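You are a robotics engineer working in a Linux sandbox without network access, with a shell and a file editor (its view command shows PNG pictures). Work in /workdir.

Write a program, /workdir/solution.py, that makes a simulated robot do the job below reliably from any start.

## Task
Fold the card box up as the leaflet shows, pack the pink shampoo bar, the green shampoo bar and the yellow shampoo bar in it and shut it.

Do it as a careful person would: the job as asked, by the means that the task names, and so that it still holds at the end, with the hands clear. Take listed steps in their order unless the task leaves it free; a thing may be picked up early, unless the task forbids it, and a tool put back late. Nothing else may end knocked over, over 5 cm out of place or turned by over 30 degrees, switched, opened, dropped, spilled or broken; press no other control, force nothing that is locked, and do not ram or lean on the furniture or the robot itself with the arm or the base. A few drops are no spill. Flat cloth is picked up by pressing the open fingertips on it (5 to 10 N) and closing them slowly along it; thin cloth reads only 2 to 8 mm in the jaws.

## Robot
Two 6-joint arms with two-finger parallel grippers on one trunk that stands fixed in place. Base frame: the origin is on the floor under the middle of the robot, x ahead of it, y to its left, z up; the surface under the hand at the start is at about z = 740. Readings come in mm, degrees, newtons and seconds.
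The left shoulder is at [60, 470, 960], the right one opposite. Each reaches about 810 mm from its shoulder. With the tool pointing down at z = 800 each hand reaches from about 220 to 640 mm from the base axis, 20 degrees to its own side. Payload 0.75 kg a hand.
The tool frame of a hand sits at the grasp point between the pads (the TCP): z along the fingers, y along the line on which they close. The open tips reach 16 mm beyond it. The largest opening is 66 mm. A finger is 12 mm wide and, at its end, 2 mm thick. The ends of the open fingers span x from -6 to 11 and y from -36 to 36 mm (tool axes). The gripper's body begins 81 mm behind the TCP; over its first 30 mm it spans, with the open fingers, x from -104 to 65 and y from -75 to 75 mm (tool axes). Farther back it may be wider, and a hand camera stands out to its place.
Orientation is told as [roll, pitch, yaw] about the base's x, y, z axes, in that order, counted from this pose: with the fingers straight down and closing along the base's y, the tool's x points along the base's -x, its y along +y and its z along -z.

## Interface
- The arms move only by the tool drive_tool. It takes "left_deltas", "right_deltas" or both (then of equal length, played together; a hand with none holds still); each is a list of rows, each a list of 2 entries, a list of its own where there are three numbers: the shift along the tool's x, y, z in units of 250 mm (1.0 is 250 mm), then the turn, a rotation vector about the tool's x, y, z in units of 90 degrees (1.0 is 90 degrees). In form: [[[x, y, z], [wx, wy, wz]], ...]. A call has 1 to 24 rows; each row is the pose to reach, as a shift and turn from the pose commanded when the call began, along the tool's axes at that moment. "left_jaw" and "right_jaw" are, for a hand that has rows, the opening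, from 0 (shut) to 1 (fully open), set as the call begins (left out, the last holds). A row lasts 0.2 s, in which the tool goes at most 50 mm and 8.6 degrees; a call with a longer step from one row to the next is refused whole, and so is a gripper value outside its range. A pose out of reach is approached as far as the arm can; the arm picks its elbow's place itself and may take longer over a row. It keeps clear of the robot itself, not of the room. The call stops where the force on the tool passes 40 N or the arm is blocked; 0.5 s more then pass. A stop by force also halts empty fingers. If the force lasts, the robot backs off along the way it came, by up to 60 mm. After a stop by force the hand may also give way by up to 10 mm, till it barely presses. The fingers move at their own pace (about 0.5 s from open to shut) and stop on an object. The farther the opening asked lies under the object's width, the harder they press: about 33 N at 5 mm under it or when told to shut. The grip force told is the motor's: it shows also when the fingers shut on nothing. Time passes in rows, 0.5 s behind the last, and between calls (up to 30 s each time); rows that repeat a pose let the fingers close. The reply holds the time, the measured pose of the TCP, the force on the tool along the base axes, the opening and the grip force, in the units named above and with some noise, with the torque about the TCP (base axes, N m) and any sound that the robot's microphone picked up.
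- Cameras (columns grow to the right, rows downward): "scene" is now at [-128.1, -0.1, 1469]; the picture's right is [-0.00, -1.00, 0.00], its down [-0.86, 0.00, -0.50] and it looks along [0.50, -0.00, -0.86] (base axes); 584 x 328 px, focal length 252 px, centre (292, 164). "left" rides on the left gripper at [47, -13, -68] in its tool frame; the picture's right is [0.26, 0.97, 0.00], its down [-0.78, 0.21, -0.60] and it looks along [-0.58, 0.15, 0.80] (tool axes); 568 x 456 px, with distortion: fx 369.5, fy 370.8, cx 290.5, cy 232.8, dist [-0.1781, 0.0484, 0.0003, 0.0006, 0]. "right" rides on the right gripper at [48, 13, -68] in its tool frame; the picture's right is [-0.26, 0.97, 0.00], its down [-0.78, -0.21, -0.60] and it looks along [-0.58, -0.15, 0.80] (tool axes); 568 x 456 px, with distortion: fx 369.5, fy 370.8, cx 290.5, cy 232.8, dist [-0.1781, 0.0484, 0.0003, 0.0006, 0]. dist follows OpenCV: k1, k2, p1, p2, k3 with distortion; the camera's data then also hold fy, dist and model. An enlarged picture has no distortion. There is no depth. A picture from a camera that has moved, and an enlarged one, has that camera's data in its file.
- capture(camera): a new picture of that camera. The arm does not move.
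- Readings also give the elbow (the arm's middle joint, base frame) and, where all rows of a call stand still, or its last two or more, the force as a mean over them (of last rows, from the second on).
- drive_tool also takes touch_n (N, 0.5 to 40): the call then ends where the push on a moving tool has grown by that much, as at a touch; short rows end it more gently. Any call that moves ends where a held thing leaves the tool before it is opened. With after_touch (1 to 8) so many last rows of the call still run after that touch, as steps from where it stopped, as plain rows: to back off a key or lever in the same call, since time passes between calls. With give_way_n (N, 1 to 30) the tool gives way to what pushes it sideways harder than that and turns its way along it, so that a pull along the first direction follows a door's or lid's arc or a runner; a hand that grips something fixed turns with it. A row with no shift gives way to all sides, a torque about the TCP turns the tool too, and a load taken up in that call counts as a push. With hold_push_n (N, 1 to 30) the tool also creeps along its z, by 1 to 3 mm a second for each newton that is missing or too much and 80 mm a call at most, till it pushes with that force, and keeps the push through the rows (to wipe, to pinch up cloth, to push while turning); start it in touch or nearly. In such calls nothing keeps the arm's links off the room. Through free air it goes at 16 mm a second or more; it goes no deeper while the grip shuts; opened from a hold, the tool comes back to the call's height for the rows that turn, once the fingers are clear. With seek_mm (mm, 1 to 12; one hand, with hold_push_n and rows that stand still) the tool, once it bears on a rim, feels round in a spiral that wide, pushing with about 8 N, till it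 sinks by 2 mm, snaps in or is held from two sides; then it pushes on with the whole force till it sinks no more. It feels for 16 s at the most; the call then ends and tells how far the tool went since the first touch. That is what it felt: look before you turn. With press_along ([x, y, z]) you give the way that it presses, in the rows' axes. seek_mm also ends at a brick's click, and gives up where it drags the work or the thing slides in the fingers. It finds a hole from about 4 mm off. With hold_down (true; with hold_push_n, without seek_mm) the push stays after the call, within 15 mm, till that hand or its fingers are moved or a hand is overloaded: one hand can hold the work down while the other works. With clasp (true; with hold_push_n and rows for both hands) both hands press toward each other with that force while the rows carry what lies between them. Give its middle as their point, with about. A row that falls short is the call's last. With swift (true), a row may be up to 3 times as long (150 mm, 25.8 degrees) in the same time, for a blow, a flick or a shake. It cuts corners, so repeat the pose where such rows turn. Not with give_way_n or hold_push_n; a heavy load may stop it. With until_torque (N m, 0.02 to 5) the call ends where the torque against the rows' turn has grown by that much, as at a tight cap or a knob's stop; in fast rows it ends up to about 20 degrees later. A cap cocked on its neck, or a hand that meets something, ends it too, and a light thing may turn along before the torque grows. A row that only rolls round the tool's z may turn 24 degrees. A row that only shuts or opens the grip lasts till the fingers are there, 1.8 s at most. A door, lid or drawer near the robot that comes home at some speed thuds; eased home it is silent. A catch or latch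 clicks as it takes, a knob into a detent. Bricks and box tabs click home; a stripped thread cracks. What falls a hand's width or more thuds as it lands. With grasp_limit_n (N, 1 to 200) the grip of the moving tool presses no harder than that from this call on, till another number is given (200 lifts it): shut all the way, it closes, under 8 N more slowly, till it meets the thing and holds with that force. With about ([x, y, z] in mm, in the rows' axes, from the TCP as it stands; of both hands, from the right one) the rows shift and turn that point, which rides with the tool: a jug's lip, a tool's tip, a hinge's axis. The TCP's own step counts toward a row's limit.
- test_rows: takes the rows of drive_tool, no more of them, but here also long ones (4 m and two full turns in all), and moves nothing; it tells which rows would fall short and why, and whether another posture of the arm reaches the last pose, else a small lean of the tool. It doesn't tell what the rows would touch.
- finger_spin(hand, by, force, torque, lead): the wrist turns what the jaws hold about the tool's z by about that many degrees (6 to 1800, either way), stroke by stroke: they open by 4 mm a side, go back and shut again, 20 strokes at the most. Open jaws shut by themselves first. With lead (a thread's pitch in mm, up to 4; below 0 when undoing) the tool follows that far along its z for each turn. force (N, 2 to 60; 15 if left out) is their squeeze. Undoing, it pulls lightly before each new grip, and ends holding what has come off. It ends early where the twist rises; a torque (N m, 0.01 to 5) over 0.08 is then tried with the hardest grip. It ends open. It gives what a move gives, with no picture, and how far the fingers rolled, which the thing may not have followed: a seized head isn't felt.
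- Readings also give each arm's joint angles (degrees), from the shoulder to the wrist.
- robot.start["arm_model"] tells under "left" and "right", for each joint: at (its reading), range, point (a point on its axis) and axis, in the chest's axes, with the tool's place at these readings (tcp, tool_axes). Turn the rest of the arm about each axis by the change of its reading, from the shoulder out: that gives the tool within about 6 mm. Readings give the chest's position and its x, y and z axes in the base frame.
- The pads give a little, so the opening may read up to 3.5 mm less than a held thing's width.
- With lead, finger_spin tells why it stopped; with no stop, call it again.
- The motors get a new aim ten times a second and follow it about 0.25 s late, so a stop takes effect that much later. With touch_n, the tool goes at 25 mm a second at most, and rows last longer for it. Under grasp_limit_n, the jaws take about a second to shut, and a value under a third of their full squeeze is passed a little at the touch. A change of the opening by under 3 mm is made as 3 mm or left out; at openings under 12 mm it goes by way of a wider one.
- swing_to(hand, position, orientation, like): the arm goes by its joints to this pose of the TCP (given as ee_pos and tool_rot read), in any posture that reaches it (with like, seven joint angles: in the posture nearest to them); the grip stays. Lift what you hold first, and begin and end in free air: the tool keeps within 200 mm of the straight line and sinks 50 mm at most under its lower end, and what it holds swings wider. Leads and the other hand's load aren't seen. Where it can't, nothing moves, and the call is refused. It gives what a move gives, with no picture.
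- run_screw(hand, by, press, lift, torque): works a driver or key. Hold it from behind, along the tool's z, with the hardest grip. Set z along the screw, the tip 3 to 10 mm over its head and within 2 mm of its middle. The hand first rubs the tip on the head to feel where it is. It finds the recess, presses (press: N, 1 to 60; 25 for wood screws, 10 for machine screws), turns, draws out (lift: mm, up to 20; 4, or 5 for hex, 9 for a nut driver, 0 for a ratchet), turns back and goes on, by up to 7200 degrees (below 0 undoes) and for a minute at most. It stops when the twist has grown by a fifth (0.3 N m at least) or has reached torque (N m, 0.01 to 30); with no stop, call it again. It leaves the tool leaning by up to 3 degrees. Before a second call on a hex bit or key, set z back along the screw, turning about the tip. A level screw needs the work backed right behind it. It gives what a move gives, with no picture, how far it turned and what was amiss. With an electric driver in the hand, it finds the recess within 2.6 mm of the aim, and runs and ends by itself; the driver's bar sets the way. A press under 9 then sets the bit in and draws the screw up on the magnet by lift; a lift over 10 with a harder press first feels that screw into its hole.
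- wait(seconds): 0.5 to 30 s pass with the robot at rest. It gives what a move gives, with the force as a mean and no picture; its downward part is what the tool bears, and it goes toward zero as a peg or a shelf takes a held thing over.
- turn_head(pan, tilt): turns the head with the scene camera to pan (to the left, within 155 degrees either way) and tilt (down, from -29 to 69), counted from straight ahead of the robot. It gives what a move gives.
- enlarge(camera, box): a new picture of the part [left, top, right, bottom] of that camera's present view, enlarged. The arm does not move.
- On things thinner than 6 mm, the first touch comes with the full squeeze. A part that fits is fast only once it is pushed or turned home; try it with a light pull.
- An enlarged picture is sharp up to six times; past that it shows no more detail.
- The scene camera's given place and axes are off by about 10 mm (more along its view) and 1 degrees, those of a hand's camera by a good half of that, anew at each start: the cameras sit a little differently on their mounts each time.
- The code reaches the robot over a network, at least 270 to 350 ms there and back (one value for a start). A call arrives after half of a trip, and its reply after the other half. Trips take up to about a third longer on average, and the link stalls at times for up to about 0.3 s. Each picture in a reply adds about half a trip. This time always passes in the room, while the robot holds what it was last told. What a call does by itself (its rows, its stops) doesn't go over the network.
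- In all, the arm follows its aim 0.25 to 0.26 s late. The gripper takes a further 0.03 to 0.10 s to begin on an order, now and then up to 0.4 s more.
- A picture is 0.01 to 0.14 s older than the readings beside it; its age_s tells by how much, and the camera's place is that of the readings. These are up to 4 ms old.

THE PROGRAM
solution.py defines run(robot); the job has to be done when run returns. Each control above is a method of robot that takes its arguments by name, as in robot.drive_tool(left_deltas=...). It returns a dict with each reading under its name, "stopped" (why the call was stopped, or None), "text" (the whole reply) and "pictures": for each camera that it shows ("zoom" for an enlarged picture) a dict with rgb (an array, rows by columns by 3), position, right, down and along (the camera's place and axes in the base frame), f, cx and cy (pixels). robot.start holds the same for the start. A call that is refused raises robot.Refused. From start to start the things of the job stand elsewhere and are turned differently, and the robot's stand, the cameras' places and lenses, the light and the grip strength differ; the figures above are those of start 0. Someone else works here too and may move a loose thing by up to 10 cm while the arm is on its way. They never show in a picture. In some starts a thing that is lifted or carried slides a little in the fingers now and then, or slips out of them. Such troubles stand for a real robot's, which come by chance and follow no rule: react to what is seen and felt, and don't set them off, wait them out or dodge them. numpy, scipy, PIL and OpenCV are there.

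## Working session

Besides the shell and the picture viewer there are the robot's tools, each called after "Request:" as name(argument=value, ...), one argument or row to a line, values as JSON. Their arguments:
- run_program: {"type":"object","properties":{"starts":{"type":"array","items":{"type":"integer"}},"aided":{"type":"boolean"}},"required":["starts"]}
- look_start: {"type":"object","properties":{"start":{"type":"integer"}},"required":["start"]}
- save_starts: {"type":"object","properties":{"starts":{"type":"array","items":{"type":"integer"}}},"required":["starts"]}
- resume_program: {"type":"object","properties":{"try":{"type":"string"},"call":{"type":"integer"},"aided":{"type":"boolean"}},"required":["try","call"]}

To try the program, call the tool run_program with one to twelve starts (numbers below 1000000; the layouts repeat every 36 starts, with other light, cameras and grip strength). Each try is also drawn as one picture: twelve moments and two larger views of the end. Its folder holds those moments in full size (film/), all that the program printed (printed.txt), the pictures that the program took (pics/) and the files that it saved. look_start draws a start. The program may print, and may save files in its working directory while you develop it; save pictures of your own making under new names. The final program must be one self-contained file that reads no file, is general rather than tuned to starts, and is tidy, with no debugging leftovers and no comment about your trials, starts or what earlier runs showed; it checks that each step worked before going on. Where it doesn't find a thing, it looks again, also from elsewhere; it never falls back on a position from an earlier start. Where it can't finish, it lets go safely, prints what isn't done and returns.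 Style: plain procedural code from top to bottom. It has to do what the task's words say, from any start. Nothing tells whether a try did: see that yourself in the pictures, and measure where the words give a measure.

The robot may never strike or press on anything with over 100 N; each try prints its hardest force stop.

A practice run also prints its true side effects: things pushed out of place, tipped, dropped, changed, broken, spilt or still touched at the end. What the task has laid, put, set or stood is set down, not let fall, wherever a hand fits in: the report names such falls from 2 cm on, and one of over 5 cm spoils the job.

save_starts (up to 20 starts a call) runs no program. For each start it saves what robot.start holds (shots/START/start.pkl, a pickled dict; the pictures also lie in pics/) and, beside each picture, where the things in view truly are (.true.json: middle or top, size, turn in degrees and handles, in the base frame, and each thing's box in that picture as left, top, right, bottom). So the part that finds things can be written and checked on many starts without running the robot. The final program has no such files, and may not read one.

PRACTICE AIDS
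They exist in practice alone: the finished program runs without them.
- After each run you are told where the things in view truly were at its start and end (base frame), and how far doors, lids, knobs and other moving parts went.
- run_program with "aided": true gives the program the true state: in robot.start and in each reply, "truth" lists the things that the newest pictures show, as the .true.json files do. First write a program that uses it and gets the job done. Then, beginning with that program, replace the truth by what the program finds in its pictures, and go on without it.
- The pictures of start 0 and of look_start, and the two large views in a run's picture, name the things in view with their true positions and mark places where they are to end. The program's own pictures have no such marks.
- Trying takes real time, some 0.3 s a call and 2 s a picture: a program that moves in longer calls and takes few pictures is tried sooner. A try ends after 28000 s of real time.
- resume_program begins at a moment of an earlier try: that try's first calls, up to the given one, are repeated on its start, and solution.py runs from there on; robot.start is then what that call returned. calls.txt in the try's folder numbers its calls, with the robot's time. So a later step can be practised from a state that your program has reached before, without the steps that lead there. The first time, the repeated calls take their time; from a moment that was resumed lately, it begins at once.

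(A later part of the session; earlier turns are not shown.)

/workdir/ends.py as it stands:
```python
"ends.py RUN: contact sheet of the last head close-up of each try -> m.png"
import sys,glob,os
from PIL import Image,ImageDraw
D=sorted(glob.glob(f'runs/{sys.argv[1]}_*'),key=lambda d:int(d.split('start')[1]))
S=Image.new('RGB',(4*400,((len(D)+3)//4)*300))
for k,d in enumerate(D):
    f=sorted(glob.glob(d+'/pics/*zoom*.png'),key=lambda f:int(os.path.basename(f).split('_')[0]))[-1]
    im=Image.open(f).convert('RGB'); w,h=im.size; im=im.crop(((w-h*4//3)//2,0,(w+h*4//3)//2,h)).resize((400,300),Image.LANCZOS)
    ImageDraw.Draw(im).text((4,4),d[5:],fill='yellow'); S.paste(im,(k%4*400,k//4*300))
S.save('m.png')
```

View /workdir/m.png

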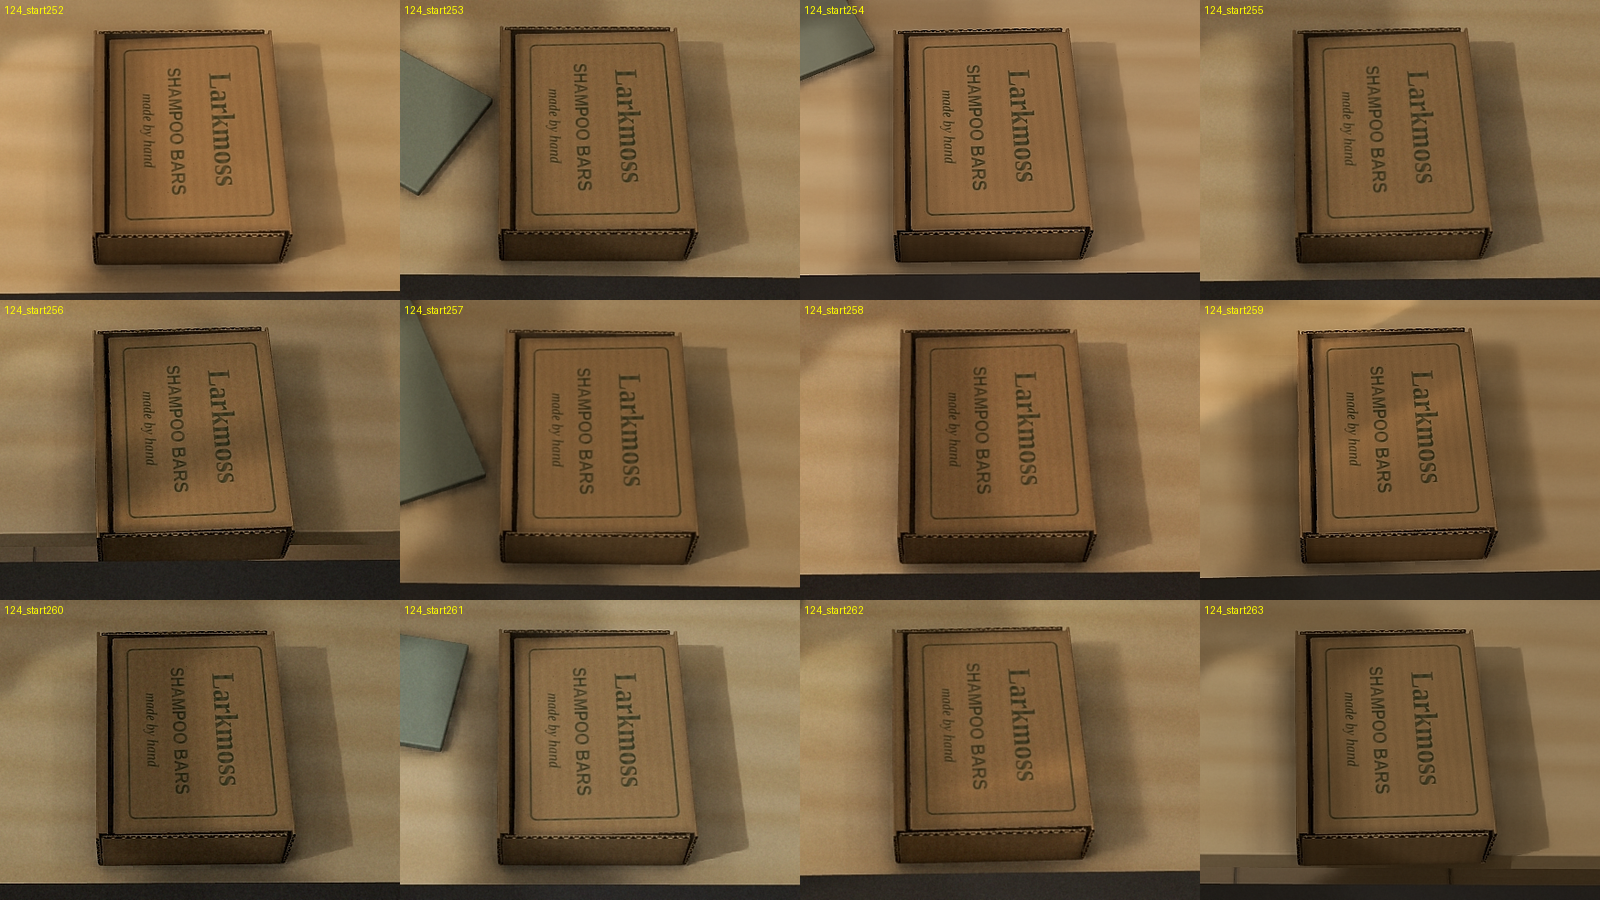

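Request:
run_program(
  starts=[264,265,266,267,268,269,270,271,272,273,274,275],
)

```text
start 264: the program ran to its end; ended at 1801 s after 788 calls; force stops 0; side effects: none; picture: runs/125_start264/film.png
truly, at the start (base frame, mm): card box middle [361.0, -182.0, 741.0], turned -24.0 degrees; shampoo bar middle [525.0, 230.0, 759.0], turned 106.0 degrees; card box inside top [361.0, -180.0, 743.0], turned -24.0 degrees; shampoo bar middle [436.0, 215.0, 759.0], turned 92.0 degrees; shampoo bar middle [347.0, 200.0, 759.0], turned 103.0 degrees; drying board middle [436.0, 215.0, 744.0], turned 100.0 degrees; card box left side middle [252.0, -134.0, 741.0], turned to 0.0 degrees (shut 90.0, open 0.0); card box left back ear middle [290.0, -48.0, 741.0], turned to 0.0 degrees (shut 90.0, open 0.0); card box back wall middle [399.0, -96.0, 741.0], turned to -0.0 degrees (shut 90.0, open 0.0); card box left front ear middle [213.0, -222.0, 741.0], turned to -0.0 degrees (shut 90.0, open 0.0); card box left lid wing middle [336.0, 32.0, 741.0], turned to 0.0 degrees (shut 90.0, open 0.0); card box lid flap middle [469.0, 63.0, 741.0], turned to 0.0 degrees (shut 90.0, open 0.0); card box front wall middle [322.0, -268.0, 741.0], turned to -0.0 degrees (shut 90.0, open 0.0); card box lid middle [435.0, -14.0, 741.0], turned to 0.0 degrees (shut 90.0, open 0.0); card box wall top middle [312.0, -292.0, 741.0], turned to -0.0 degrees (shut 90.0, open 0.0); card box inner wall middle [302.0, -315.0, 741.0], turned to 0.0 degrees (shut 90.0, open 0.0)
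truly, at the end (base frame, mm): card box middle [340.0, -55.0, 741.0], turned -179.0 degrees; shampoo bar middle [388.0, -55.0, 754.0], turned 92.0 degrees; card box inside top [340.0, -56.0, 743.0], turned -179.0 degrees; shampoo bar middle [338.0, -55.0, 754.0], turned 92.0 degrees; shampoo bar middle [287.0, -57.0, 754.0], turned -179.0 degrees; drying board middle [436.0, 215.0, 744.0], turned 100.0 degrees; card box back wall middle [342.0, -127.0, 764.0], turned to 87.4 degrees (shut 90.0, open 0.0); card box right back ear middle [271.0, -124.0, 764.0], turned to 90.3 degrees (shut 90.0, open 0.0); card box left back ear middle [413.0, -121.0, 764.0], turned to 90.6 degrees (shut 90.0, open 0.0)
truly, parts that move: card box left side turns from 90 (shut) to 0 (open) degrees: 0 at the start, 0 to 147.7 on the way, 89.7 at the end; card box left back ear turns from 90 (shut) to 0 (open) degrees: 0 at the start, -27.8 to 161 on the way, 90.6 at the end; card box back wall turns from 90 (shut) to 0 (open) degrees: -0 at the start, -0.6 to 91.5 on the way, 87.4 at the end; card box left front ear turns from 90 (shut) to 0 (open) degrees: -0 at the start, -27.7 to 156 on the way, 89.6 at the end; card box left lid wing turns from 90 (shut) to 0 (open) degrees: 0 at the start, 0 to 159.5 on the way, 93.6 at the end; card box lid flap turns from 90 (shut) to 0 (open) degrees: 0 at the start, 0 to 121.8 on the way, 85.7 at the end; card box front wall turns from 90 (shut) to 0 (open) degrees: -0 at the start, -0.8 to 90.7 on the way, 89.3 at the end; card box lid turns from 90 (shut) to 0 (open) degrees: 0 at the start, -0.2 to 93.9 on the way, 93.9 at the end
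The box is folded, packed and shut.

start 265: the program ran to its end; ended at 1693 s after 784 calls; force stops 0; side effects: none; picture: runs/125_start265/film.png
truly, at the start (base frame, mm): card box middle [353.0, -141.0, 741.0], turned 150.0 degrees; shampoo bar middle [577.0, 249.0, 759.0], turned 120.0 degrees; card box inside top [352.0, -143.0, 743.0], turned 150.0 degrees; shampoo bar middle [495.0, 212.0, 759.0], turned 106.0 degrees; shampoo bar middle [413.0, 175.0, 759.0], turned 117.0 degrees; card box front wall middle [401.0, -60.0, 741.0], turned to -0.0 degrees (shut 90.0, open 0.0); card box right side middle [250.0, -81.0, 741.0], turned to 0.0 degrees (shut 90.0, open 0.0); card box wall top middle [414.0, -37.0, 741.0], turned to -0.0 degrees (shut 90.0, open 0.0); card box right front ear middle [299.0, 2.0, 741.0], turned to -0.0 degrees (shut 90.0, open 0.0); card box back wall middle [306.0, -223.0, 741.0], turned to -0.0 degrees (shut 90.0, open 0.0); card box inner wall middle [426.0, -15.0, 741.0], turned to -0.0 degrees (shut 90.0, open 0.0); drying board middle [495.0, 212.0, 744.0], turned 114.0 degrees; card box left side middle [456.0, -201.0, 741.0], turned to 0.0 degrees (shut 90.0, open 0.0); card box left front ear middle [505.0, -117.0, 741.0], turned to -0.0 degrees (shut 90.0, open 0.0); card box left back ear middle [409.0, -282.0, 741.0], turned to 0.0 degrees (shut 90.0, open 0.0); card box lid middle [261.0, -300.0, 741.0], turned to -0.0 degrees (shut 90.0, open 0.0)
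truly, at the end (base frame, mm): card box middle [332.0, -58.0, 741.0], turned -179.0 degrees; shampoo bar middle [380.0, -58.0, 754.0], turned 91.0 degrees; card box inside top [332.0, -59.0, 743.0], turned -179.0 degrees; shampoo bar middle [330.0, -58.0, 754.0], turned 91.0 degrees; shampoo bar middle [280.0, -59.0, 754.0], turned -179.0 degrees; drying board middle [495.0, 212.0, 744.0], turned 114.0 degrees; card box back wall middle [334.0, -130.0, 764.0], turned to 87.4 degrees (shut 90.0, open 0.0); card box right back ear middle [262.0, -128.0, 764.0], turned to 89.4 degrees (shut 90.0, open 0.0); card box left back ear middle [405.0, -125.0, 764.0], turned to 89.4 degrees (shut 90.0, open 0.0)
truly, parts that move: card box front wall turns from 90 (shut) to 0 (open) degrees: -0 at the start, -2.5 to 90.6 on the way, 89.4 at the end; card box right side turns from 90 (shut) to 0 (open) degrees: 0 at the start, 0 to 148.8 on the way, 89.7 at the end; card box wall top turns from 90 (shut) to 0 (open) degrees: -0 at the start, -0.2 to 119.3 on the way, 93.9 at the end; card box right front ear turns from 90 (shut) to 0 (open) degrees: -0 at the start, -31.3 to 155.8 on the way, 89.6 at the end; card box back wall turns from 90 (shut) to 0 (open) degrees: -0 at the start, -0.7 to 90.6 on the way, 87.4 at the end; card box inner wall turns from 90 (shut) to 0 (open) degrees: -0 at the start, -1.2 to 109.7 on the way, 85.2 at the end; card box left side turns from 90 (shut) to 0 (open) degrees: 0 at the start, 0 to 148.4 on the way, 89.8 at the end; card box left front ear turns from 90 (shut) to 0 (open) degrees: -0 at the start, -28.2 to 156.2 on the way, 89.6 at the end
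The box is folded, packed and shut.

start 266: the program ran to its end; ended at 1598 s after 732 calls; force stops 0; side effects: none; picture: runs/125_start266/film.png
truly, at the start (base frame, mm): card box middle [378.0, -183.0, 741.0], turned 167.0 degrees; shampoo bar middle [586.0, 194.0, 759.0], turned 118.0 degrees; card box inside top [378.0, -184.0, 743.0], turned 167.0 degrees; shampoo bar middle [502.0, 161.0, 759.0], turned 104.0 degrees; shampoo bar middle [418.0, 128.0, 759.0], turned 115.0 degrees; card box left side middle [494.0, -209.0, 741.0], turned to 0.0 degrees (shut 90.0, open 0.0); card box left back ear middle [473.0, -300.0, 741.0], turned to 0.0 degrees (shut 90.0, open 0.0); card box back wall middle [357.0, -274.0, 741.0], turned to -0.0 degrees (shut 90.0, open 0.0); card box left lid wing middle [443.0, -388.0, 741.0], turned to 0.0 degrees (shut 90.0, open 0.0); card box left front ear middle [516.0, -115.0, 741.0], turned to -0.0 degrees (shut 90.0, open 0.0); card box front wall middle [399.0, -91.0, 741.0], turned to -0.0 degrees (shut 90.0, open 0.0); card box lid middle [337.0, -361.0, 741.0], turned to -0.0 degrees (shut 90.0, open 0.0); card box wall top middle [405.0, -65.0, 741.0], turned to -0.0 degrees (shut 90.0, open 0.0); card box right side middle [262.0, -156.0, 741.0], turned to -0.0 degrees (shut 90.0, open 0.0); card box right back ear middle [241.0, -247.0, 741.0], turned to 0.0 degrees (shut 90.0, open 0.0); card box inner wall middle [411.0, -41.0, 741.0], turned to -0.0 degrees (shut 90.0, open 0.0)
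truly, at the end (base frame, mm): card box middle [328.0, -60.0, 741.0], turned 180.0 degrees; shampoo bar middle [277.0, -58.0, 754.0], turned 89.0 degrees; card box inside top [328.0, -62.0, 743.0], turned 180.0 degrees; shampoo bar middle [331.0, -56.0, 754.0], turned 180.0 degrees; shampoo bar middle [381.0, -57.0, 754.0], turned 180.0 degrees; card box back wall middle [328.0, -133.0, 764.0], turned to 87.4 degrees (shut 90.0, open 0.0); card box right back ear middle [257.0, -128.0, 764.0], turned to 90.7 degrees (shut 90.0, open 0.0); card box left back ear middle [399.0, -128.0, 764.0], turned to 90.8 degrees (shut 90.0, open 0.0)
truly, parts that move: card box left side turns from 90 (shut) to 0 (open) degrees: 0 at the start, 0 to 148.2 on the way, 89.7 at the end; card box left back ear turns from 90 (shut) to 0 (open) degrees: 0 at the start, -27.8 to 161.5 on the way, 90.8 at the end; card box back wall turns from 90 (shut) to 0 (open) degrees: -0 at the start, -0.6 to 90.9 on the way, 87.4 at the end; card box left lid wing turns from 90 (shut) to 0 (open) degrees: 0 at the start, 0 to 161.7 on the way, 95.2 at the end; card box left front ear turns from 90 (shut) to 0 (open) degrees: -0 at the start, -27.8 to 155.6 on the way, 89.6 at the end; card box front wall turns from 90 (shut) to 0 (open) degrees: -0 at the start, -1.7 to 90.6 on the way, 89.3 at the end; card box lid turns from 90 (shut) to 0 (open) degrees: -0 at the start, -0.3 to 93.5 on the way, 93.5 at the end; card box wall top turns from 90 (shut) to 0 (open) degrees: -0 at the start, -0.2 to 119.6 on the way, 89.7 at the end
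The box is folded, packed and shut.

start 267: the program ran to its end; ended at 1728 s after 780 calls; force stops 0; side effects: none; picture: runs/125_start267/film.png
truly, at the start (base frame, mm): card box middle [452.0, -86.0, 741.0], turned -150.0 degrees; shampoo bar middle [377.0, 173.0, 759.0], turned -80.0 degrees; card box inside top [453.0, -88.0, 743.0], turned -150.0 degrees; shampoo bar middle [467.0, 179.0, 759.0], turned -94.0 degrees; shampoo bar middle [556.0, 186.0, 759.0], turned -83.0 degrees; card box right side middle [348.0, -145.0, 741.0], turned to 0.0 degrees (shut 90.0, open 0.0); card box right front ear middle [301.0, -61.0, 741.0], turned to -0.0 degrees (shut 90.0, open 0.0); card box right back ear middle [395.0, -226.0, 741.0], turned to 0.0 degrees (shut 90.0, open 0.0); card box front wall middle [405.0, -4.0, 741.0], turned to -0.0 degrees (shut 90.0, open 0.0); card box wall top middle [393.0, 18.0, 741.0], turned to -0.0 degrees (shut 90.0, open 0.0); drying board middle [467.0, 179.0, 744.0], turned -86.0 degrees; card box back wall middle [498.0, -168.0, 741.0], turned to -0.0 degrees (shut 90.0, open 0.0); card box inner wall middle [380.0, 41.0, 741.0], turned to 0.0 degrees (shut 90.0, open 0.0); card box right lid wing middle [449.0, -302.0, 741.0], turned to 0.0 degrees (shut 90.0, open 0.0); card box left front ear middle [508.0, 57.0, 741.0], turned to -0.0 degrees (shut 90.0, open 0.0); card box lid middle [542.0, -245.0, 741.0], turned to 0.0 degrees (shut 90.0, open 0.0)
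truly, at the end (base frame, mm): card box middle [356.0, -57.0, 741.0], turned -179.0 degrees; shampoo bar middle [305.0, -55.0, 754.0], turned 0.0 degrees; card box inside top [356.0, -59.0, 743.0], turned -179.0 degrees; shampoo bar middle [359.0, -54.0, 754.0], turned -89.0 degrees; shampoo bar middle [409.0, -54.0, 754.0], turned -90.0 degrees; drying board middle [466.0, 179.0, 744.0], turned -86.0 degrees; card box back wall middle [357.0, -130.0, 764.0], turned to 87.4 degrees (shut 90.0, open 0.0); card box right back ear middle [286.0, -127.0, 764.0], turned to 89.4 degrees (shut 90.0, open 0.0)
truly, parts that move: card box right side turns from 90 (shut) to 0 (open) degrees: 0 at the start, 0 to 149 on the way, 89.6 at the end; card box right front ear turns from 90 (shut) to 0 (open) degrees: -0 at the start, -30.9 to 155.7 on the way, 89.6 at the end; card box right back ear turns from 90 (shut) to 0 (open) degrees: 0 at the start, -31.5 to 161.2 on the way, 89.4 at the end; card box front wall turns from 90 (shut) to 0 (open) degrees: -0 at the start, -1.6 to 90.6 on the way, 89.3 at the end; card box wall top turns from 90 (shut) to 0 (open) degrees: -0 at the start, -0.2 to 118.4 on the way, 90.8 at the end; card box back wall turns from 90 (shut) to 0 (open) degrees: -0 at the start, -0.7 to 90.6 on the way, 87.4 at the end; card box inner wall turns from 90 (shut) to 0 (open) degrees: 0 at the start, -1.3 to 109.6 on the way, 88.3 at the end; card box right lid wing turns from 90 (shut) to 0 (open) degrees: 0 at the start, 0 to 161.4 on the way, 95.1 at the end
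The box is folded, packed and shut.

start 268: the program ran to its end; ended at 1662 s after 765 calls; force stops 0; side effects: none; picture: runs/125_start268/film.png
truly, at the start (base frame, mm): card box middle [399.0, -133.0, 741.0], turned 168.0 degrees; shampoo bar middle [439.0, 118.0, 759.0], turned 11.0 degrees; card box inside top [398.0, -134.0, 743.0], turned 168.0 degrees; shampoo bar middle [431.0, 208.0, 759.0], turned -3.0 degrees; shampoo bar middle [424.0, 297.0, 759.0], turned 8.0 degrees; card box right side middle [282.0, -107.0, 741.0], turned to 0.0 degrees (shut 90.0, open 0.0); drying board middle [431.0, 208.0, 744.0], turned 5.0 degrees; card box right front ear middle [303.0, -13.0, 741.0], turned to -0.0 degrees (shut 90.0, open 0.0); card box right back ear middle [263.0, -199.0, 741.0], turned to 0.0 degrees (shut 90.0, open 0.0); card box front wall middle [419.0, -41.0, 741.0], turned to -0.0 degrees (shut 90.0, open 0.0); card box wall top middle [424.0, -15.0, 741.0], turned to -0.0 degrees (shut 90.0, open 0.0); card box inner wall middle [429.0, 10.0, 741.0], turned to 0.0 degrees (shut 90.0, open 0.0); card box back wall middle [379.0, -225.0, 741.0], turned to -0.0 degrees (shut 90.0, open 0.0); card box right lid wing middle [253.0, -292.0, 741.0], turned to 0.0 degrees (shut 90.0, open 0.0); card box lid middle [360.0, -312.0, 741.0], turned to -0.0 degrees (shut 90.0, open 0.0); card box left side middle [515.0, -158.0, 741.0], turned to 0.0 degrees (shut 90.0, open 0.0)
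truly, at the end (base frame, mm): card box middle [327.0, -52.0, 741.0], turned -179.0 degrees; shampoo bar middle [277.0, -51.0, 754.0], turned 91.0 degrees; card box inside top [327.0, -54.0, 743.0], turned -179.0 degrees; shampoo bar middle [331.0, -49.0, 754.0], turned 1.0 degrees; shampoo bar middle [381.0, -49.0, 754.0], turned 0.0 degrees; drying board middle [431.0, 208.0, 744.0], turned 5.0 degrees; card box back wall middle [328.0, -125.0, 764.0], turned to 87.4 degrees (shut 90.0, open 0.0); card box right back ear middle [257.0, -121.0, 764.0], turned to 89.4 degrees (shut 90.0, open 0.0); card box left back ear middle [399.0, -120.0, 764.0], turned to 89.4 degrees (shut 90.0, open 0.0)
truly, parts that move: card box right side turns from 90 (shut) to 0 (open) degrees: 0 at the start, 0 to 149.2 on the way, 89.7 at the end; card box right front ear turns from 90 (shut) to 0 (open) degrees: -0 at the start, -30.6 to 155.8 on the way, 89.6 at the end; card box right back ear turns from 90 (shut) to 0 (open) degrees: 0 at the start, -31.2 to 161.2 on the way, 89.4 at the end; card box front wall turns from 90 (shut) to 0 (open) degrees: -0 at the start, -1.7 to 90.7 on the way, 89.4 at the end; card box wall top turns from 90 (shut) to 0 (open) degrees: -0 at the start, -0.2 to 118.9 on the way, 92.4 at the end; card box inner wall turns from 90 (shut) to 0 (open) degrees: 0 at the start, -1.4 to 110.1 on the way, 86.7 at the end; card box back wall turns from 90 (shut) to 0 (open) degrees: -0 at the start, -0.7 to 90.6 on the way, 87.4 at the end; card box right lid wing turns from 90 (shut) to 0 (open) degrees: 0 at the start, 0 to 161.6 on the way, 95 at the end
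The box is folded, packed and shut.

start 269: the program ran to its end; ended at 1939 s after 875 calls; force stops 0; side effects: none; picture: runs/125_start269/film.png
truly, at the start (base frame, mm): card box middle [323.0, -82.0, 741.0], turned 10.0 degrees; shampoo bar middle [601.0, 309.0, 759.0], turned 120.0 degrees; card box inside top [323.0, -80.0, 743.0], turned 10.0 degrees; shampoo bar middle [519.0, 272.0, 759.0], turned 106.0 degrees; shampoo bar middle [437.0, 235.0, 759.0], turned 117.0 degrees; card box back wall middle [307.0, 11.0, 741.0], turned to -0.0 degrees (shut 90.0, open 0.0); card box left side middle [206.0, -102.0, 741.0], turned to 0.0 degrees (shut 90.0, open 0.0); card box front wall middle [339.0, -174.0, 741.0], turned to -0.0 degrees (shut 90.0, open 0.0); card box left front ear middle [223.0, -198.0, 741.0], turned to -0.0 degrees (shut 90.0, open 0.0); card box wall top middle [344.0, -200.0, 741.0], turned to -0.0 degrees (shut 90.0, open 0.0); card box lid middle [291.0, 99.0, 741.0], turned to 0.0 degrees (shut 90.0, open 0.0); card box right side middle [440.0, -61.0, 741.0], turned to 0.0 degrees (shut 90.0, open 0.0); card box right back ear middle [424.0, 31.0, 741.0], turned to 0.0 degrees (shut 90.0, open 0.0); card box inner wall middle [348.0, -225.0, 741.0], turned to 0.0 degrees (shut 90.0, open 0.0); card box right front ear middle [457.0, -156.0, 741.0], turned to -0.0 degrees (shut 90.0, open 0.0); drying board middle [519.0, 272.0, 744.0], turned 114.0 degrees
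truly, at the end (base frame, mm): card box middle [328.0, -61.0, 741.0], turned -180.0 degrees; shampoo bar middle [377.0, -60.0, 754.0], turned 90.0 degrees; card box inside top [328.0, -62.0, 743.0], turned -180.0 degrees; shampoo bar middle [327.0, -61.0, 754.0], turned 90.0 degrees; shampoo bar middle [274.0, -60.0, 754.0], turned -179.0 degrees; drying board middle [519.0, 272.0, 744.0], turned 114.0 degrees; card box back wall middle [329.0, -133.0, 764.0], turned to 87.4 degrees (shut 90.0, open 0.0); card box right back ear middle [258.0, -130.0, 764.0], turned to 89.4 degrees (shut 90.0, open 0.0); card box left back ear middle [400.0, -129.0, 764.0], turned to 89.4 degrees (shut 90.0, open 0.0)
truly, parts that move: card box back wall turns from 90 (shut) to 0 (open) degrees: -0 at the start, -0.7 to 90.6 on the way, 87.4 at the end; card box left side turns from 90 (shut) to 0 (open) degrees: 0 at the start, 0 to 146.1 on the way, 89.1 at the end; card box front wall turns from 90 (shut) to 0 (open) degrees: -0 at the start, -1 to 90.8 on the way, 89.3 at the end; card box left front ear turns from 90 (shut) to 0 (open) degrees: -0 at the start, -22.5 to 156.2 on the way, 89.6 at the end; card box wall top turns from 90 (shut) to 0 (open) degrees: -0 at the start, -0.2 to 120 on the way, 89.6 at the end; card box lid turns from 90 (shut) to 0 (open) degrees: 0 at the start, -0.2 to 95.1 on the way, 95.1 at the end; card box right side turns from 90 (shut) to 0 (open) degrees: 0 at the start, 0 to 145.9 on the way, 89.7 at the end; card box right back ear turns from 90 (shut) to 0 (open) degrees: 0 at the start, -33 to 161.2 on the way, 89.4 at the end
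The box is folded, packed and shut.

start 270: the program ran to its end; ended at 1558 s after 724 calls; force stops 0; side effects: none; picture: runs/125_start270/film.png
truly, at the start (base frame, mm): card box middle [357.0, -114.0, 741.0], turned 166.0 degrees; shampoo bar middle [574.0, 184.0, 759.0], turned 64.0 degrees; card box inside top [357.0, -116.0, 743.0], turned 166.0 degrees; shampoo bar middle [497.0, 231.0, 759.0], turned 50.0 degrees; shampoo bar middle [421.0, 279.0, 759.0], turned 61.0 degrees; card box back wall middle [334.0, -206.0, 741.0], turned to -0.0 degrees (shut 90.0, open 0.0); card box right side middle [241.0, -86.0, 741.0], turned to 0.0 degrees (shut 90.0, open 0.0); card box front wall middle [380.0, -23.0, 741.0], turned to -0.0 degrees (shut 90.0, open 0.0); card box wall top middle [386.0, 2.0, 741.0], turned to -0.0 degrees (shut 90.0, open 0.0); card box right back ear middle [219.0, -177.0, 741.0], turned to 0.0 degrees (shut 90.0, open 0.0); card box right front ear middle [265.0, 8.0, 741.0], turned to -0.0 degrees (shut 90.0, open 0.0); card box left side middle [473.0, -143.0, 741.0], turned to 0.0 degrees (shut 90.0, open 0.0); card box inner wall middle [392.0, 27.0, 741.0], turned to 0.0 degrees (shut 90.0, open 0.0); card box left back ear middle [450.0, -234.0, 741.0], turned to 0.0 degrees (shut 90.0, open 0.0); card box left front ear middle [496.0, -49.0, 741.0], turned to -0.0 degrees (shut 90.0, open 0.0); card box lid middle [313.0, -292.0, 741.0], turned to 0.0 degrees (shut 90.0, open 0.0)
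truly, at the end (base frame, mm): card box middle [331.0, -53.0, 741.0], turned -178.0 degrees; shampoo bar middle [277.0, -51.0, 754.0], turned 93.0 degrees; card box inside top [331.0, -55.0, 743.0], turned -178.0 degrees; shampoo bar middle [330.0, -52.0, 754.0], turned 92.0 degrees; shampoo bar middle [384.0, -48.0, 754.0], turned 93.0 degrees; drying board middle [497.0, 231.0, 744.0], turned 58.0 degrees; card box back wall middle [334.0, -126.0, 764.0], turned to 87.4 degrees (shut 90.0, open 0.0); card box right back ear middle [262.0, -124.0, 764.0], turned to 89.4 degrees (shut 90.0, open 0.0)
truly, parts that move: card box back wall turns from 90 (shut) to 0 (open) degrees: -0 at the start, -0.6 to 91.5 on the way, 87.4 at the end; card box right side turns from 90 (shut) to 0 (open) degrees: 0 at the start, 0 to 146.1 on the way, 89.7 at the end; card box front wall turns from 90 (shut) to 0 (open) degrees: -0 at the start, -2.1 to 90.9 on the way, 89.4 at the end; card box wall top turns from 90 (shut) to 0 (open) degrees: -0 at the start, -0.2 to 120 on the way, 93 at the end; card box right back ear turns from 90 (shut) to 0 (open) degrees: 0 at the start, -22.5 to 161.4 on the way, 89.4 at the end; card box right front ear turns from 90 (shut) to 0 (open) degrees: -0 at the start, -22.2 to 155.3 on the way, 89.6 at the end; card box left side turns from 90 (shut) to 0 (open) degrees: 0 at the start, 0 to 146.2 on the way, 89.7 at the end; card box inner wall turns from 90 (shut) to 0 (open) degrees: 0 at the start, -1.1 to 108.2 on the way, 86.1 at the end
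The box is folded, packed and shut.

start 271: the program ran to its end; ended at 1844 s after 811 calls; force stops 0; side effects: none; picture: runs/125_start271/film.png
truly, at the start (base frame, mm): card box middle [419.0, -299.0, 741.0], turned 178.0 degrees; shampoo bar middle [418.0, -16.0, 759.0], turned 20.0 degrees; card box inside top [419.0, -301.0, 743.0], turned 178.0 degrees; shampoo bar middle [395.0, 71.0, 759.0], turned 6.0 degrees; shampoo bar middle [373.0, 159.0, 759.0], turned 17.0 degrees; drying board middle [395.0, 71.0, 744.0], turned 14.0 degrees; card box right side middle [300.0, -294.0, 741.0], turned to 0.0 degrees (shut 90.0, open 0.0); card box right back ear middle [297.0, -388.0, 741.0], turned to 0.0 degrees (shut 90.0, open 0.0); card box back wall middle [416.0, -393.0, 741.0], turned to -0.0 degrees (shut 90.0, open 0.0); card box right front ear middle [304.0, -198.0, 741.0], turned to -0.0 degrees (shut 90.0, open 0.0); card box front wall middle [423.0, -205.0, 741.0], turned to -0.0 degrees (shut 90.0, open 0.0); card box wall top middle [424.0, -179.0, 741.0], turned to -0.0 degrees (shut 90.0, open 0.0); card box inner wall middle [425.0, -153.0, 741.0], turned to 0.0 degrees (shut 90.0, open 0.0); card box right lid wing middle [304.0, -481.0, 741.0], turned to 0.0 degrees (shut 90.0, open 0.0); card box lid middle [413.0, -482.0, 741.0], turned to 0.0 degrees (shut 90.0, open 0.0); card box left side middle [538.0, -303.0, 741.0], turned to 0.0 degrees (shut 90.0, open 0.0)
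truly, at the end (base frame, mm): card box middle [348.0, -172.0, 741.0], turned -180.0 degrees; shampoo bar middle [297.0, -168.0, 754.0], turned 90.0 degrees; card box inside top [348.0, -174.0, 743.0], turned -180.0 degrees; shampoo bar middle [350.0, -168.0, 754.0], turned 91.0 degrees; shampoo bar middle [403.0, -166.0, 754.0], turned 90.0 degrees; card box back wall middle [348.0, -245.0, 764.0], turned to 87.4 degrees (shut 90.0, open 0.0); card box right back ear middle [277.0, -241.0, 764.0], turned to 89.4 degrees (shut 90.0, open 0.0); card box left back ear middle [419.0, -240.0, 764.0], turned to 89.4 degrees (shut 90.0, open 0.0); card box lid middle [348.0, -179.0, 784.0], turned to 95.1 degrees (shut 90.0, open 0.0); card box right lid wing middle [258.0, -177.0, 767.0], turned to 95.3 degrees (shut 90.0, open 0.0); card box right side middle [251.0, -172.0, 764.0], turned to 89.7 degrees (shut 90.0, open 0.0); card box left lid wing middle [439.0, -177.0, 767.0], turned to 93.9 degrees (shut 90.0, open 0.0); card box left side middle [445.0, -172.0, 764.0], turned to 89.7 degrees (shut 90.0, open 0.0); card box wall top middle [348.0, -103.0, 787.0], turned to 86.0 degrees (shut 90.0, open 0.0)
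truly, parts that move: card box right side turns from 90 (shut) to 0 (open) degrees: 0 at the start, 0 to 150.9 on the way, 89.7 at the end; card box right back ear turns from 90 (shut) to 0 (open) degrees: 0 at the start, -39.2 to 161.4 on the way, 89.4 at the end; card box back wall turns from 90 (shut) to 0 (open) degrees: -0 at the start, -0.8 to 90.6 on the way, 87.4 at the end; card box right front ear turns from 90 (shut) to 0 (open) degrees: -0 at the start, -38.7 to 155.8 on the way, 89.6 at the end; card box front wall turns from 90 (shut) to 0 (open) degrees: -0 at the start, -2.7 to 90.7 on the way, 89.4 at the end; card box wall top turns from 90 (shut) to 0 (open) degrees: -0 at the start, -0.1 to 116.7 on the way, 86 at the end; card box inner wall turns from 90 (shut) to 0 (open) degrees: 0 at the start, -3.5 to 108.1 on the way, 93.1 at the end; card box right lid wing turns from 90 (shut) to 0 (open) degrees: 0 at the start, 0 to 161.8 on the way, 95.3 at the end
Trying to bend the inner wall: the inner wall does not stay bent.
The box is folded, packed and shut.

start 272: the program ran to its end; ended at 1690 s after 767 calls; force stops 0; side effects: none; picture: runs/125_start272/film.png
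truly, at the start (base frame, mm): card box middle [332.0, -37.0, 741.0], turned -141.0 degrees; shampoo bar middle [339.0, 404.0, 759.0], turned -90.0 degrees; card box inside top [333.0, -38.0, 743.0], turned -141.0 degrees; shampoo bar middle [428.0, 394.0, 759.0], turned -104.0 degrees; shampoo bar middle [517.0, 384.0, 759.0], turned -93.0 degrees; card box front wall middle [272.0, 36.0, 741.0], turned to -0.0 degrees (shut 90.0, open 0.0); card box wall top middle [255.0, 56.0, 741.0], turned to -0.0 degrees (shut 90.0, open 0.0); card box inner wall middle [239.0, 75.0, 741.0], turned to 0.0 degrees (shut 90.0, open 0.0); card box left front ear middle [362.0, 113.0, 741.0], turned to -0.0 degrees (shut 90.0, open 0.0); card box left side middle [424.0, 39.0, 741.0], turned to 0.0 degrees (shut 90.0, open 0.0); card box right side middle [240.0, -113.0, 741.0], turned to 0.0 degrees (shut 90.0, open 0.0); card box back wall middle [392.0, -110.0, 741.0], turned to -0.0 degrees (shut 90.0, open 0.0); card box left back ear middle [483.0, -34.0, 741.0], turned to 0.0 degrees (shut 90.0, open 0.0); card box right back ear middle [299.0, -185.0, 741.0], turned to 0.0 degrees (shut 90.0, open 0.0); drying board middle [428.0, 394.0, 744.0], turned -97.0 degrees; card box lid middle [448.0, -178.0, 741.0], turned to 0.0 degrees (shut 90.0, open 0.0)
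truly, at the end (base frame, mm): card box middle [338.0, -49.0, 741.0], turned 180.0 degrees; shampoo bar middle [287.0, -46.0, 754.0], turned -90.0 degrees; card box inside top [338.0, -51.0, 743.0], turned 180.0 degrees; shampoo bar middle [340.0, -46.0, 754.0], turned -90.0 degrees; shampoo bar middle [392.0, -46.0, 754.0], turned -90.0 degrees; drying board middle [428.0, 394.0, 744.0], turned -96.0 degrees; card box back wall middle [338.0, -122.0, 764.0], turned to 87.4 degrees (shut 90.0, open 0.0); card box right back ear middle [267.0, -117.0, 764.0], turned to 90.2 degrees (shut 90.0, open 0.0)
truly, parts that move: card box front wall turns from 90 (shut) to 0 (open) degrees: -0 at the start, -0.9 to 90.6 on the way, 89.3 at the end; card box wall top turns from 90 (shut) to 0 (open) degrees: -0 at the start, -0.2 to 118.3 on the way, 89.5 at the end; card box inner wall turns from 90 (shut) to 0 (open) degrees: 0 at the start, -1.3 to 108.6 on the way, 89.6 at the end; card box left front ear turns from 90 (shut) to 0 (open) degrees: -0 at the start, -19 to 155.4 on the way, 89.6 at the end; card box left side turns from 90 (shut) to 0 (open) degrees: 0 at the start, 0 to 144.7 on the way, 89.6 at the end; card box right side turns from 90 (shut) to 0 (open) degrees: 0 at the start, 0 to 147.6 on the way, 89.6 at the end; card box back wall turns from 90 (shut) to 0 (open) degrees: -0 at the start, -0.6 to 91.3 on the way, 87.4 at the end; card box left back ear turns from 90 (shut) to 0 (open) degrees: 0 at the start, -19.3 to 161.5 on the way, 90.4 at the end
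The box is folded, packed and shut.

start 273: the program ran to its end; ended at 1538 s after 706 calls; force stops 0; side effects: none; picture: runs/125_start273/film.png
truly, at the start (base frame, mm): card box middle [367.0, -77.0, 741.0], turned 153.0 degrees; shampoo bar middle [421.0, 220.0, 759.0], turned -58.0 degrees; card box inside top [367.0, -79.0, 743.0], turned 153.0 degrees; shampoo bar middle [502.0, 259.0, 759.0], turned -72.0 degrees; shampoo bar middle [583.0, 298.0, 759.0], turned -61.0 degrees; card box right side middle [261.0, -23.0, 741.0], turned to 0.0 degrees (shut 90.0, open 0.0); card box right back ear middle [219.0, -107.0, 741.0], turned to 0.0 degrees (shut 90.0, open 0.0); card box back wall middle [325.0, -161.0, 741.0], turned to -0.0 degrees (shut 90.0, open 0.0); card box right front ear middle [305.0, 63.0, 741.0], turned to -0.0 degrees (shut 90.0, open 0.0); card box front wall middle [410.0, 7.0, 741.0], turned to -0.0 degrees (shut 90.0, open 0.0); card box right lid wing middle [186.0, -194.0, 741.0], turned to 0.0 degrees (shut 90.0, open 0.0); card box wall top middle [422.0, 30.0, 741.0], turned to -0.0 degrees (shut 90.0, open 0.0); card box lid middle [284.0, -241.0, 741.0], turned to 0.0 degrees (shut 90.0, open 0.0); drying board middle [502.0, 259.0, 744.0], turned -64.0 degrees; card box inner wall middle [434.0, 52.0, 741.0], turned to 0.0 degrees (shut 90.0, open 0.0); card box left side middle [474.0, -132.0, 741.0], turned to 0.0 degrees (shut 90.0, open 0.0)
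truly, at the end (base frame, mm): card box middle [329.0, -59.0, 741.0], turned 178.0 degrees; shampoo bar middle [277.0, -52.0, 754.0], turned -2.0 degrees; card box inside top [329.0, -60.0, 743.0], turned 178.0 degrees; shampoo bar middle [328.0, -54.0, 754.0], turned -91.0 degrees; shampoo bar middle [383.0, -55.0, 754.0], turned -91.0 degrees; drying board middle [502.0, 259.0, 744.0], turned -64.0 degrees; card box back wall middle [326.0, -131.0, 764.0], turned to 87.4 degrees (shut 90.0, open 0.0); card box right back ear middle [255.0, -125.0, 764.0], turned to 89.4 degrees (shut 90.0, open 0.0); card box left back ear middle [398.0, -129.0, 764.0], turned to 89.4 degrees (shut 90.0, open 0.0)
truly, parts that move: card box right side turns from 90 (shut) to 0 (open) degrees: 0 at the start, 0 to 149.2 on the way, 89.7 at the end; card box right back ear turns from 90 (shut) to 0 (open) degrees: 0 at the start, -31.4 to 161.2 on the way, 89.4 at the end; card box back wall turns from 90 (shut) to 0 (open) degrees: -0 at the start, -0.6 to 90.6 on the way, 87.4 at the end; card box right front ear turns from 90 (shut) to 0 (open) degrees: -0 at the start, -30.8 to 156.1 on the way, 89.6 at the end; card box front wall turns from 90 (shut) to 0 (open) degrees: -0 at the start, -3.3 to 90.7 on the way, 89.3 at the end; card box right lid wing turns from 90 (shut) to 0 (open) degrees: 0 at the start, 0 to 158 on the way, 92.8 at the end; card box wall top turns from 90 (shut) to 0 (open) degrees: -0 at the start, -0.1 to 120.2 on the way, 88.1 at the end; card box lid turns from 90 (shut) to 0 (open) degrees: 0 at the start, -0.1 to 95.2 on the way, 95.2 at the end
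The box is folded, packed and shut.

start 274: the program ran to its end; ended at 1612 s after 721 calls; force stops 0; side effects: none; picture: runs/125_start274/film.png
truly, at the start (base frame, mm): card box middle [275.0, -122.0, 741.0], turned 177.0 degrees; shampoo bar middle [440.0, 111.0, 759.0], turned 17.0 degrees; card box inside top [275.0, -124.0, 743.0], turned 177.0 degrees; shampoo bar middle [422.0, 199.0, 759.0], turned 3.0 degrees; shampoo bar middle [404.0, 287.0, 759.0], turned 14.0 degrees; card box left side middle [394.0, -128.0, 741.0], turned to 0.0 degrees (shut 90.0, open 0.0); card box left back ear middle [389.0, -222.0, 741.0], turned to 0.0 degrees (shut 90.0, open 0.0); card box left front ear middle [399.0, -31.0, 741.0], turned to -0.0 degrees (shut 90.0, open 0.0); card box back wall middle [271.0, -216.0, 741.0], turned to -0.0 degrees (shut 90.0, open 0.0); card box front wall middle [280.0, -28.0, 741.0], turned to -0.0 degrees (shut 90.0, open 0.0); card box left lid wing middle [375.0, -313.0, 741.0], turned to 0.0 degrees (shut 90.0, open 0.0); drying board middle [422.0, 199.0, 744.0], turned 11.0 degrees; box leaflet middle [640.0, -146.0, 873.0], turned -87.0 degrees; card box wall top middle [282.0, -2.0, 741.0], turned to -0.0 degrees (shut 90.0, open 0.0); card box inner wall middle [283.0, 24.0, 741.0], turned to 0.0 degrees (shut 90.0, open 0.0); card box lid middle [266.0, -305.0, 741.0], turned to 0.0 degrees (shut 90.0, open 0.0)
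truly, at the end (base frame, mm): card box middle [326.0, -57.0, 741.0], turned -180.0 degrees; shampoo bar middle [272.0, -58.0, 754.0], turned 90.0 degrees; card box inside top [326.0, -59.0, 743.0], turned -180.0 degrees; shampoo bar middle [323.0, -57.0, 754.0], turned 0.0 degrees; shampoo bar middle [376.0, -56.0, 754.0], turned 0.0 degrees; drying board middle [422.0, 199.0, 744.0], turned 11.0 degrees; card box back wall middle [326.0, -130.0, 764.0], turned to 87.3 degrees (shut 90.0, open 0.0); card box right back ear middle [255.0, -126.0, 764.0], turned to 89.4 degrees (shut 90.0, open 0.0); card box left back ear middle [397.0, -126.0, 764.0], turned to 89.6 degrees (shut 90.0, open 0.0)
truly, parts that move: card box left side turns from 90 (shut) to 0 (open) degrees: 0 at the start, 0 to 147.2 on the way, 89.8 at the end; card box left back ear turns from 90 (shut) to 0 (open) degrees: 0 at the start, -26.4 to 161.5 on the way, 89.6 at the end; card box left front ear turns from 90 (shut) to 0 (open) degrees: -0 at the start, -25.9 to 155.9 on the way, 89.6 at the end; card box back wall turns from 90 (shut) to 0 (open) degrees: -0 at the start, -0.7 to 90.9 on the way, 87.3 at the end; card box front wall turns from 90 (shut) to 0 (open) degrees: -0 at the start, -0.8 to 90.7 on the way, 89.4 at the end; card box left lid wing turns from 90 (shut) to 0 (open) degrees: 0 at the start, 0 to 160.1 on the way, 94 at the end; card box wall top turns from 90 (shut) to 0 (open) degrees: -0 at the start, -0.2 to 120 on the way, 94.2 at the end; card box inner wall turns from 90 (shut) to 0 (open) degrees: 0 at the start, -1.3 to 109.4 on the way, 84.9 at the end
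The box is folded, packed and shut.

start 275: the program ran to its end; ended at 1592 s after 721 calls; force stops 0; side effects: none; picture: runs/125_start275/film.png
truly, at the start (base frame, mm): card box middle [339.0, -200.0, 741.0], turned 158.0 degrees; shampoo bar middle [324.0, 155.0, 759.0], turned -77.0 degrees; card box inside top [339.0, -201.0, 743.0], turned 158.0 degrees; shampoo bar middle [414.0, 165.0, 759.0], turned -91.0 degrees; shampoo bar middle [503.0, 175.0, 759.0], turned -80.0 degrees; drying board middle [414.0, 165.0, 744.0], turned -83.0 degrees; card box front wall middle [375.0, -112.0, 741.0], turned to -0.0 degrees (shut 90.0, open 0.0); card box wall top middle [385.0, -89.0, 741.0], turned to -0.0 degrees (shut 90.0, open 0.0); card box right front ear middle [266.0, -65.0, 741.0], turned to -0.0 degrees (shut 90.0, open 0.0); card box inner wall middle [394.0, -65.0, 741.0], turned to 0.0 degrees (shut 90.0, open 0.0); card box right side middle [229.0, -155.0, 741.0], turned to 0.0 degrees (shut 90.0, open 0.0); card box back wall middle [304.0, -287.0, 741.0], turned to -0.0 degrees (shut 90.0, open 0.0); card box left front ear middle [486.0, -155.0, 741.0], turned to -0.0 degrees (shut 90.0, open 0.0); card box left side middle [450.0, -245.0, 741.0], turned to 0.0 degrees (shut 90.0, open 0.0); card box left back ear middle [414.0, -331.0, 741.0], turned to 0.0 degrees (shut 90.0, open 0.0); card box lid middle [270.0, -369.0, 741.0], turned to 0.0 degrees (shut 90.0, open 0.0)
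truly, at the end (base frame, mm): card box middle [330.0, -54.0, 741.0], turned 180.0 degrees; shampoo bar middle [277.0, -52.0, 754.0], turned -1.0 degrees; card box inside top [330.0, -56.0, 743.0], turned 180.0 degrees; shampoo bar middle [330.0, -51.0, 754.0], turned -90.0 degrees; shampoo bar middle [385.0, -52.0, 754.0], turned -90.0 degrees; drying board middle [414.0, 165.0, 744.0], turned -83.0 degrees; card box back wall middle [330.0, -127.0, 764.0], turned to 87.4 degrees (shut 90.0, open 0.0); card box right back ear middle [259.0, -122.0, 764.0], turned to 89.8 degrees (shut 90.0, open 0.0); card box left back ear middle [401.0, -123.0, 764.0], turned to 89.8 degrees (shut 90.0, open 0.0)
truly, parts that move: card box front wall turns from 90 (shut) to 0 (open) degrees: -0 at the start, -2.1 to 90.7 on the way, 89.4 at the end; card box wall top turns from 90 (shut) to 0 (open) degrees: -0 at the start, -0.2 to 119.1 on the way, 91 at the end; card box right front ear turns from 90 (shut) to 0 (open) degrees: -0 at the start, -40 to 155.9 on the way, 89.6 at the end; card box inner wall turns from 90 (shut) to 0 (open) degrees: 0 at the start, -1.3 to 109.3 on the way, 88.2 at the end; card box right side turns from 90 (shut) to 0 (open) degrees: 0 at the start, 0 to 150.5 on the way, 90 at the end; card box back wall turns from 90 (shut) to 0 (open) degrees: -0 at the start, -0.6 to 90.6 on the way, 87.4 at the end; card box left front ear turns from 90 (shut) to 0 (open) degrees: -0 at the start, -29.8 to 155.6 on the way, 89.6 at the end; card box left side turns from 90 (shut) to 0 (open) degrees: 0 at the start, 0 to 148.9 on the way, 89.1 at the end
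The box is folded, packed and shut.
```

```bash
cd /workdir; python3 ends.py 125
```

```text
(no output)
```

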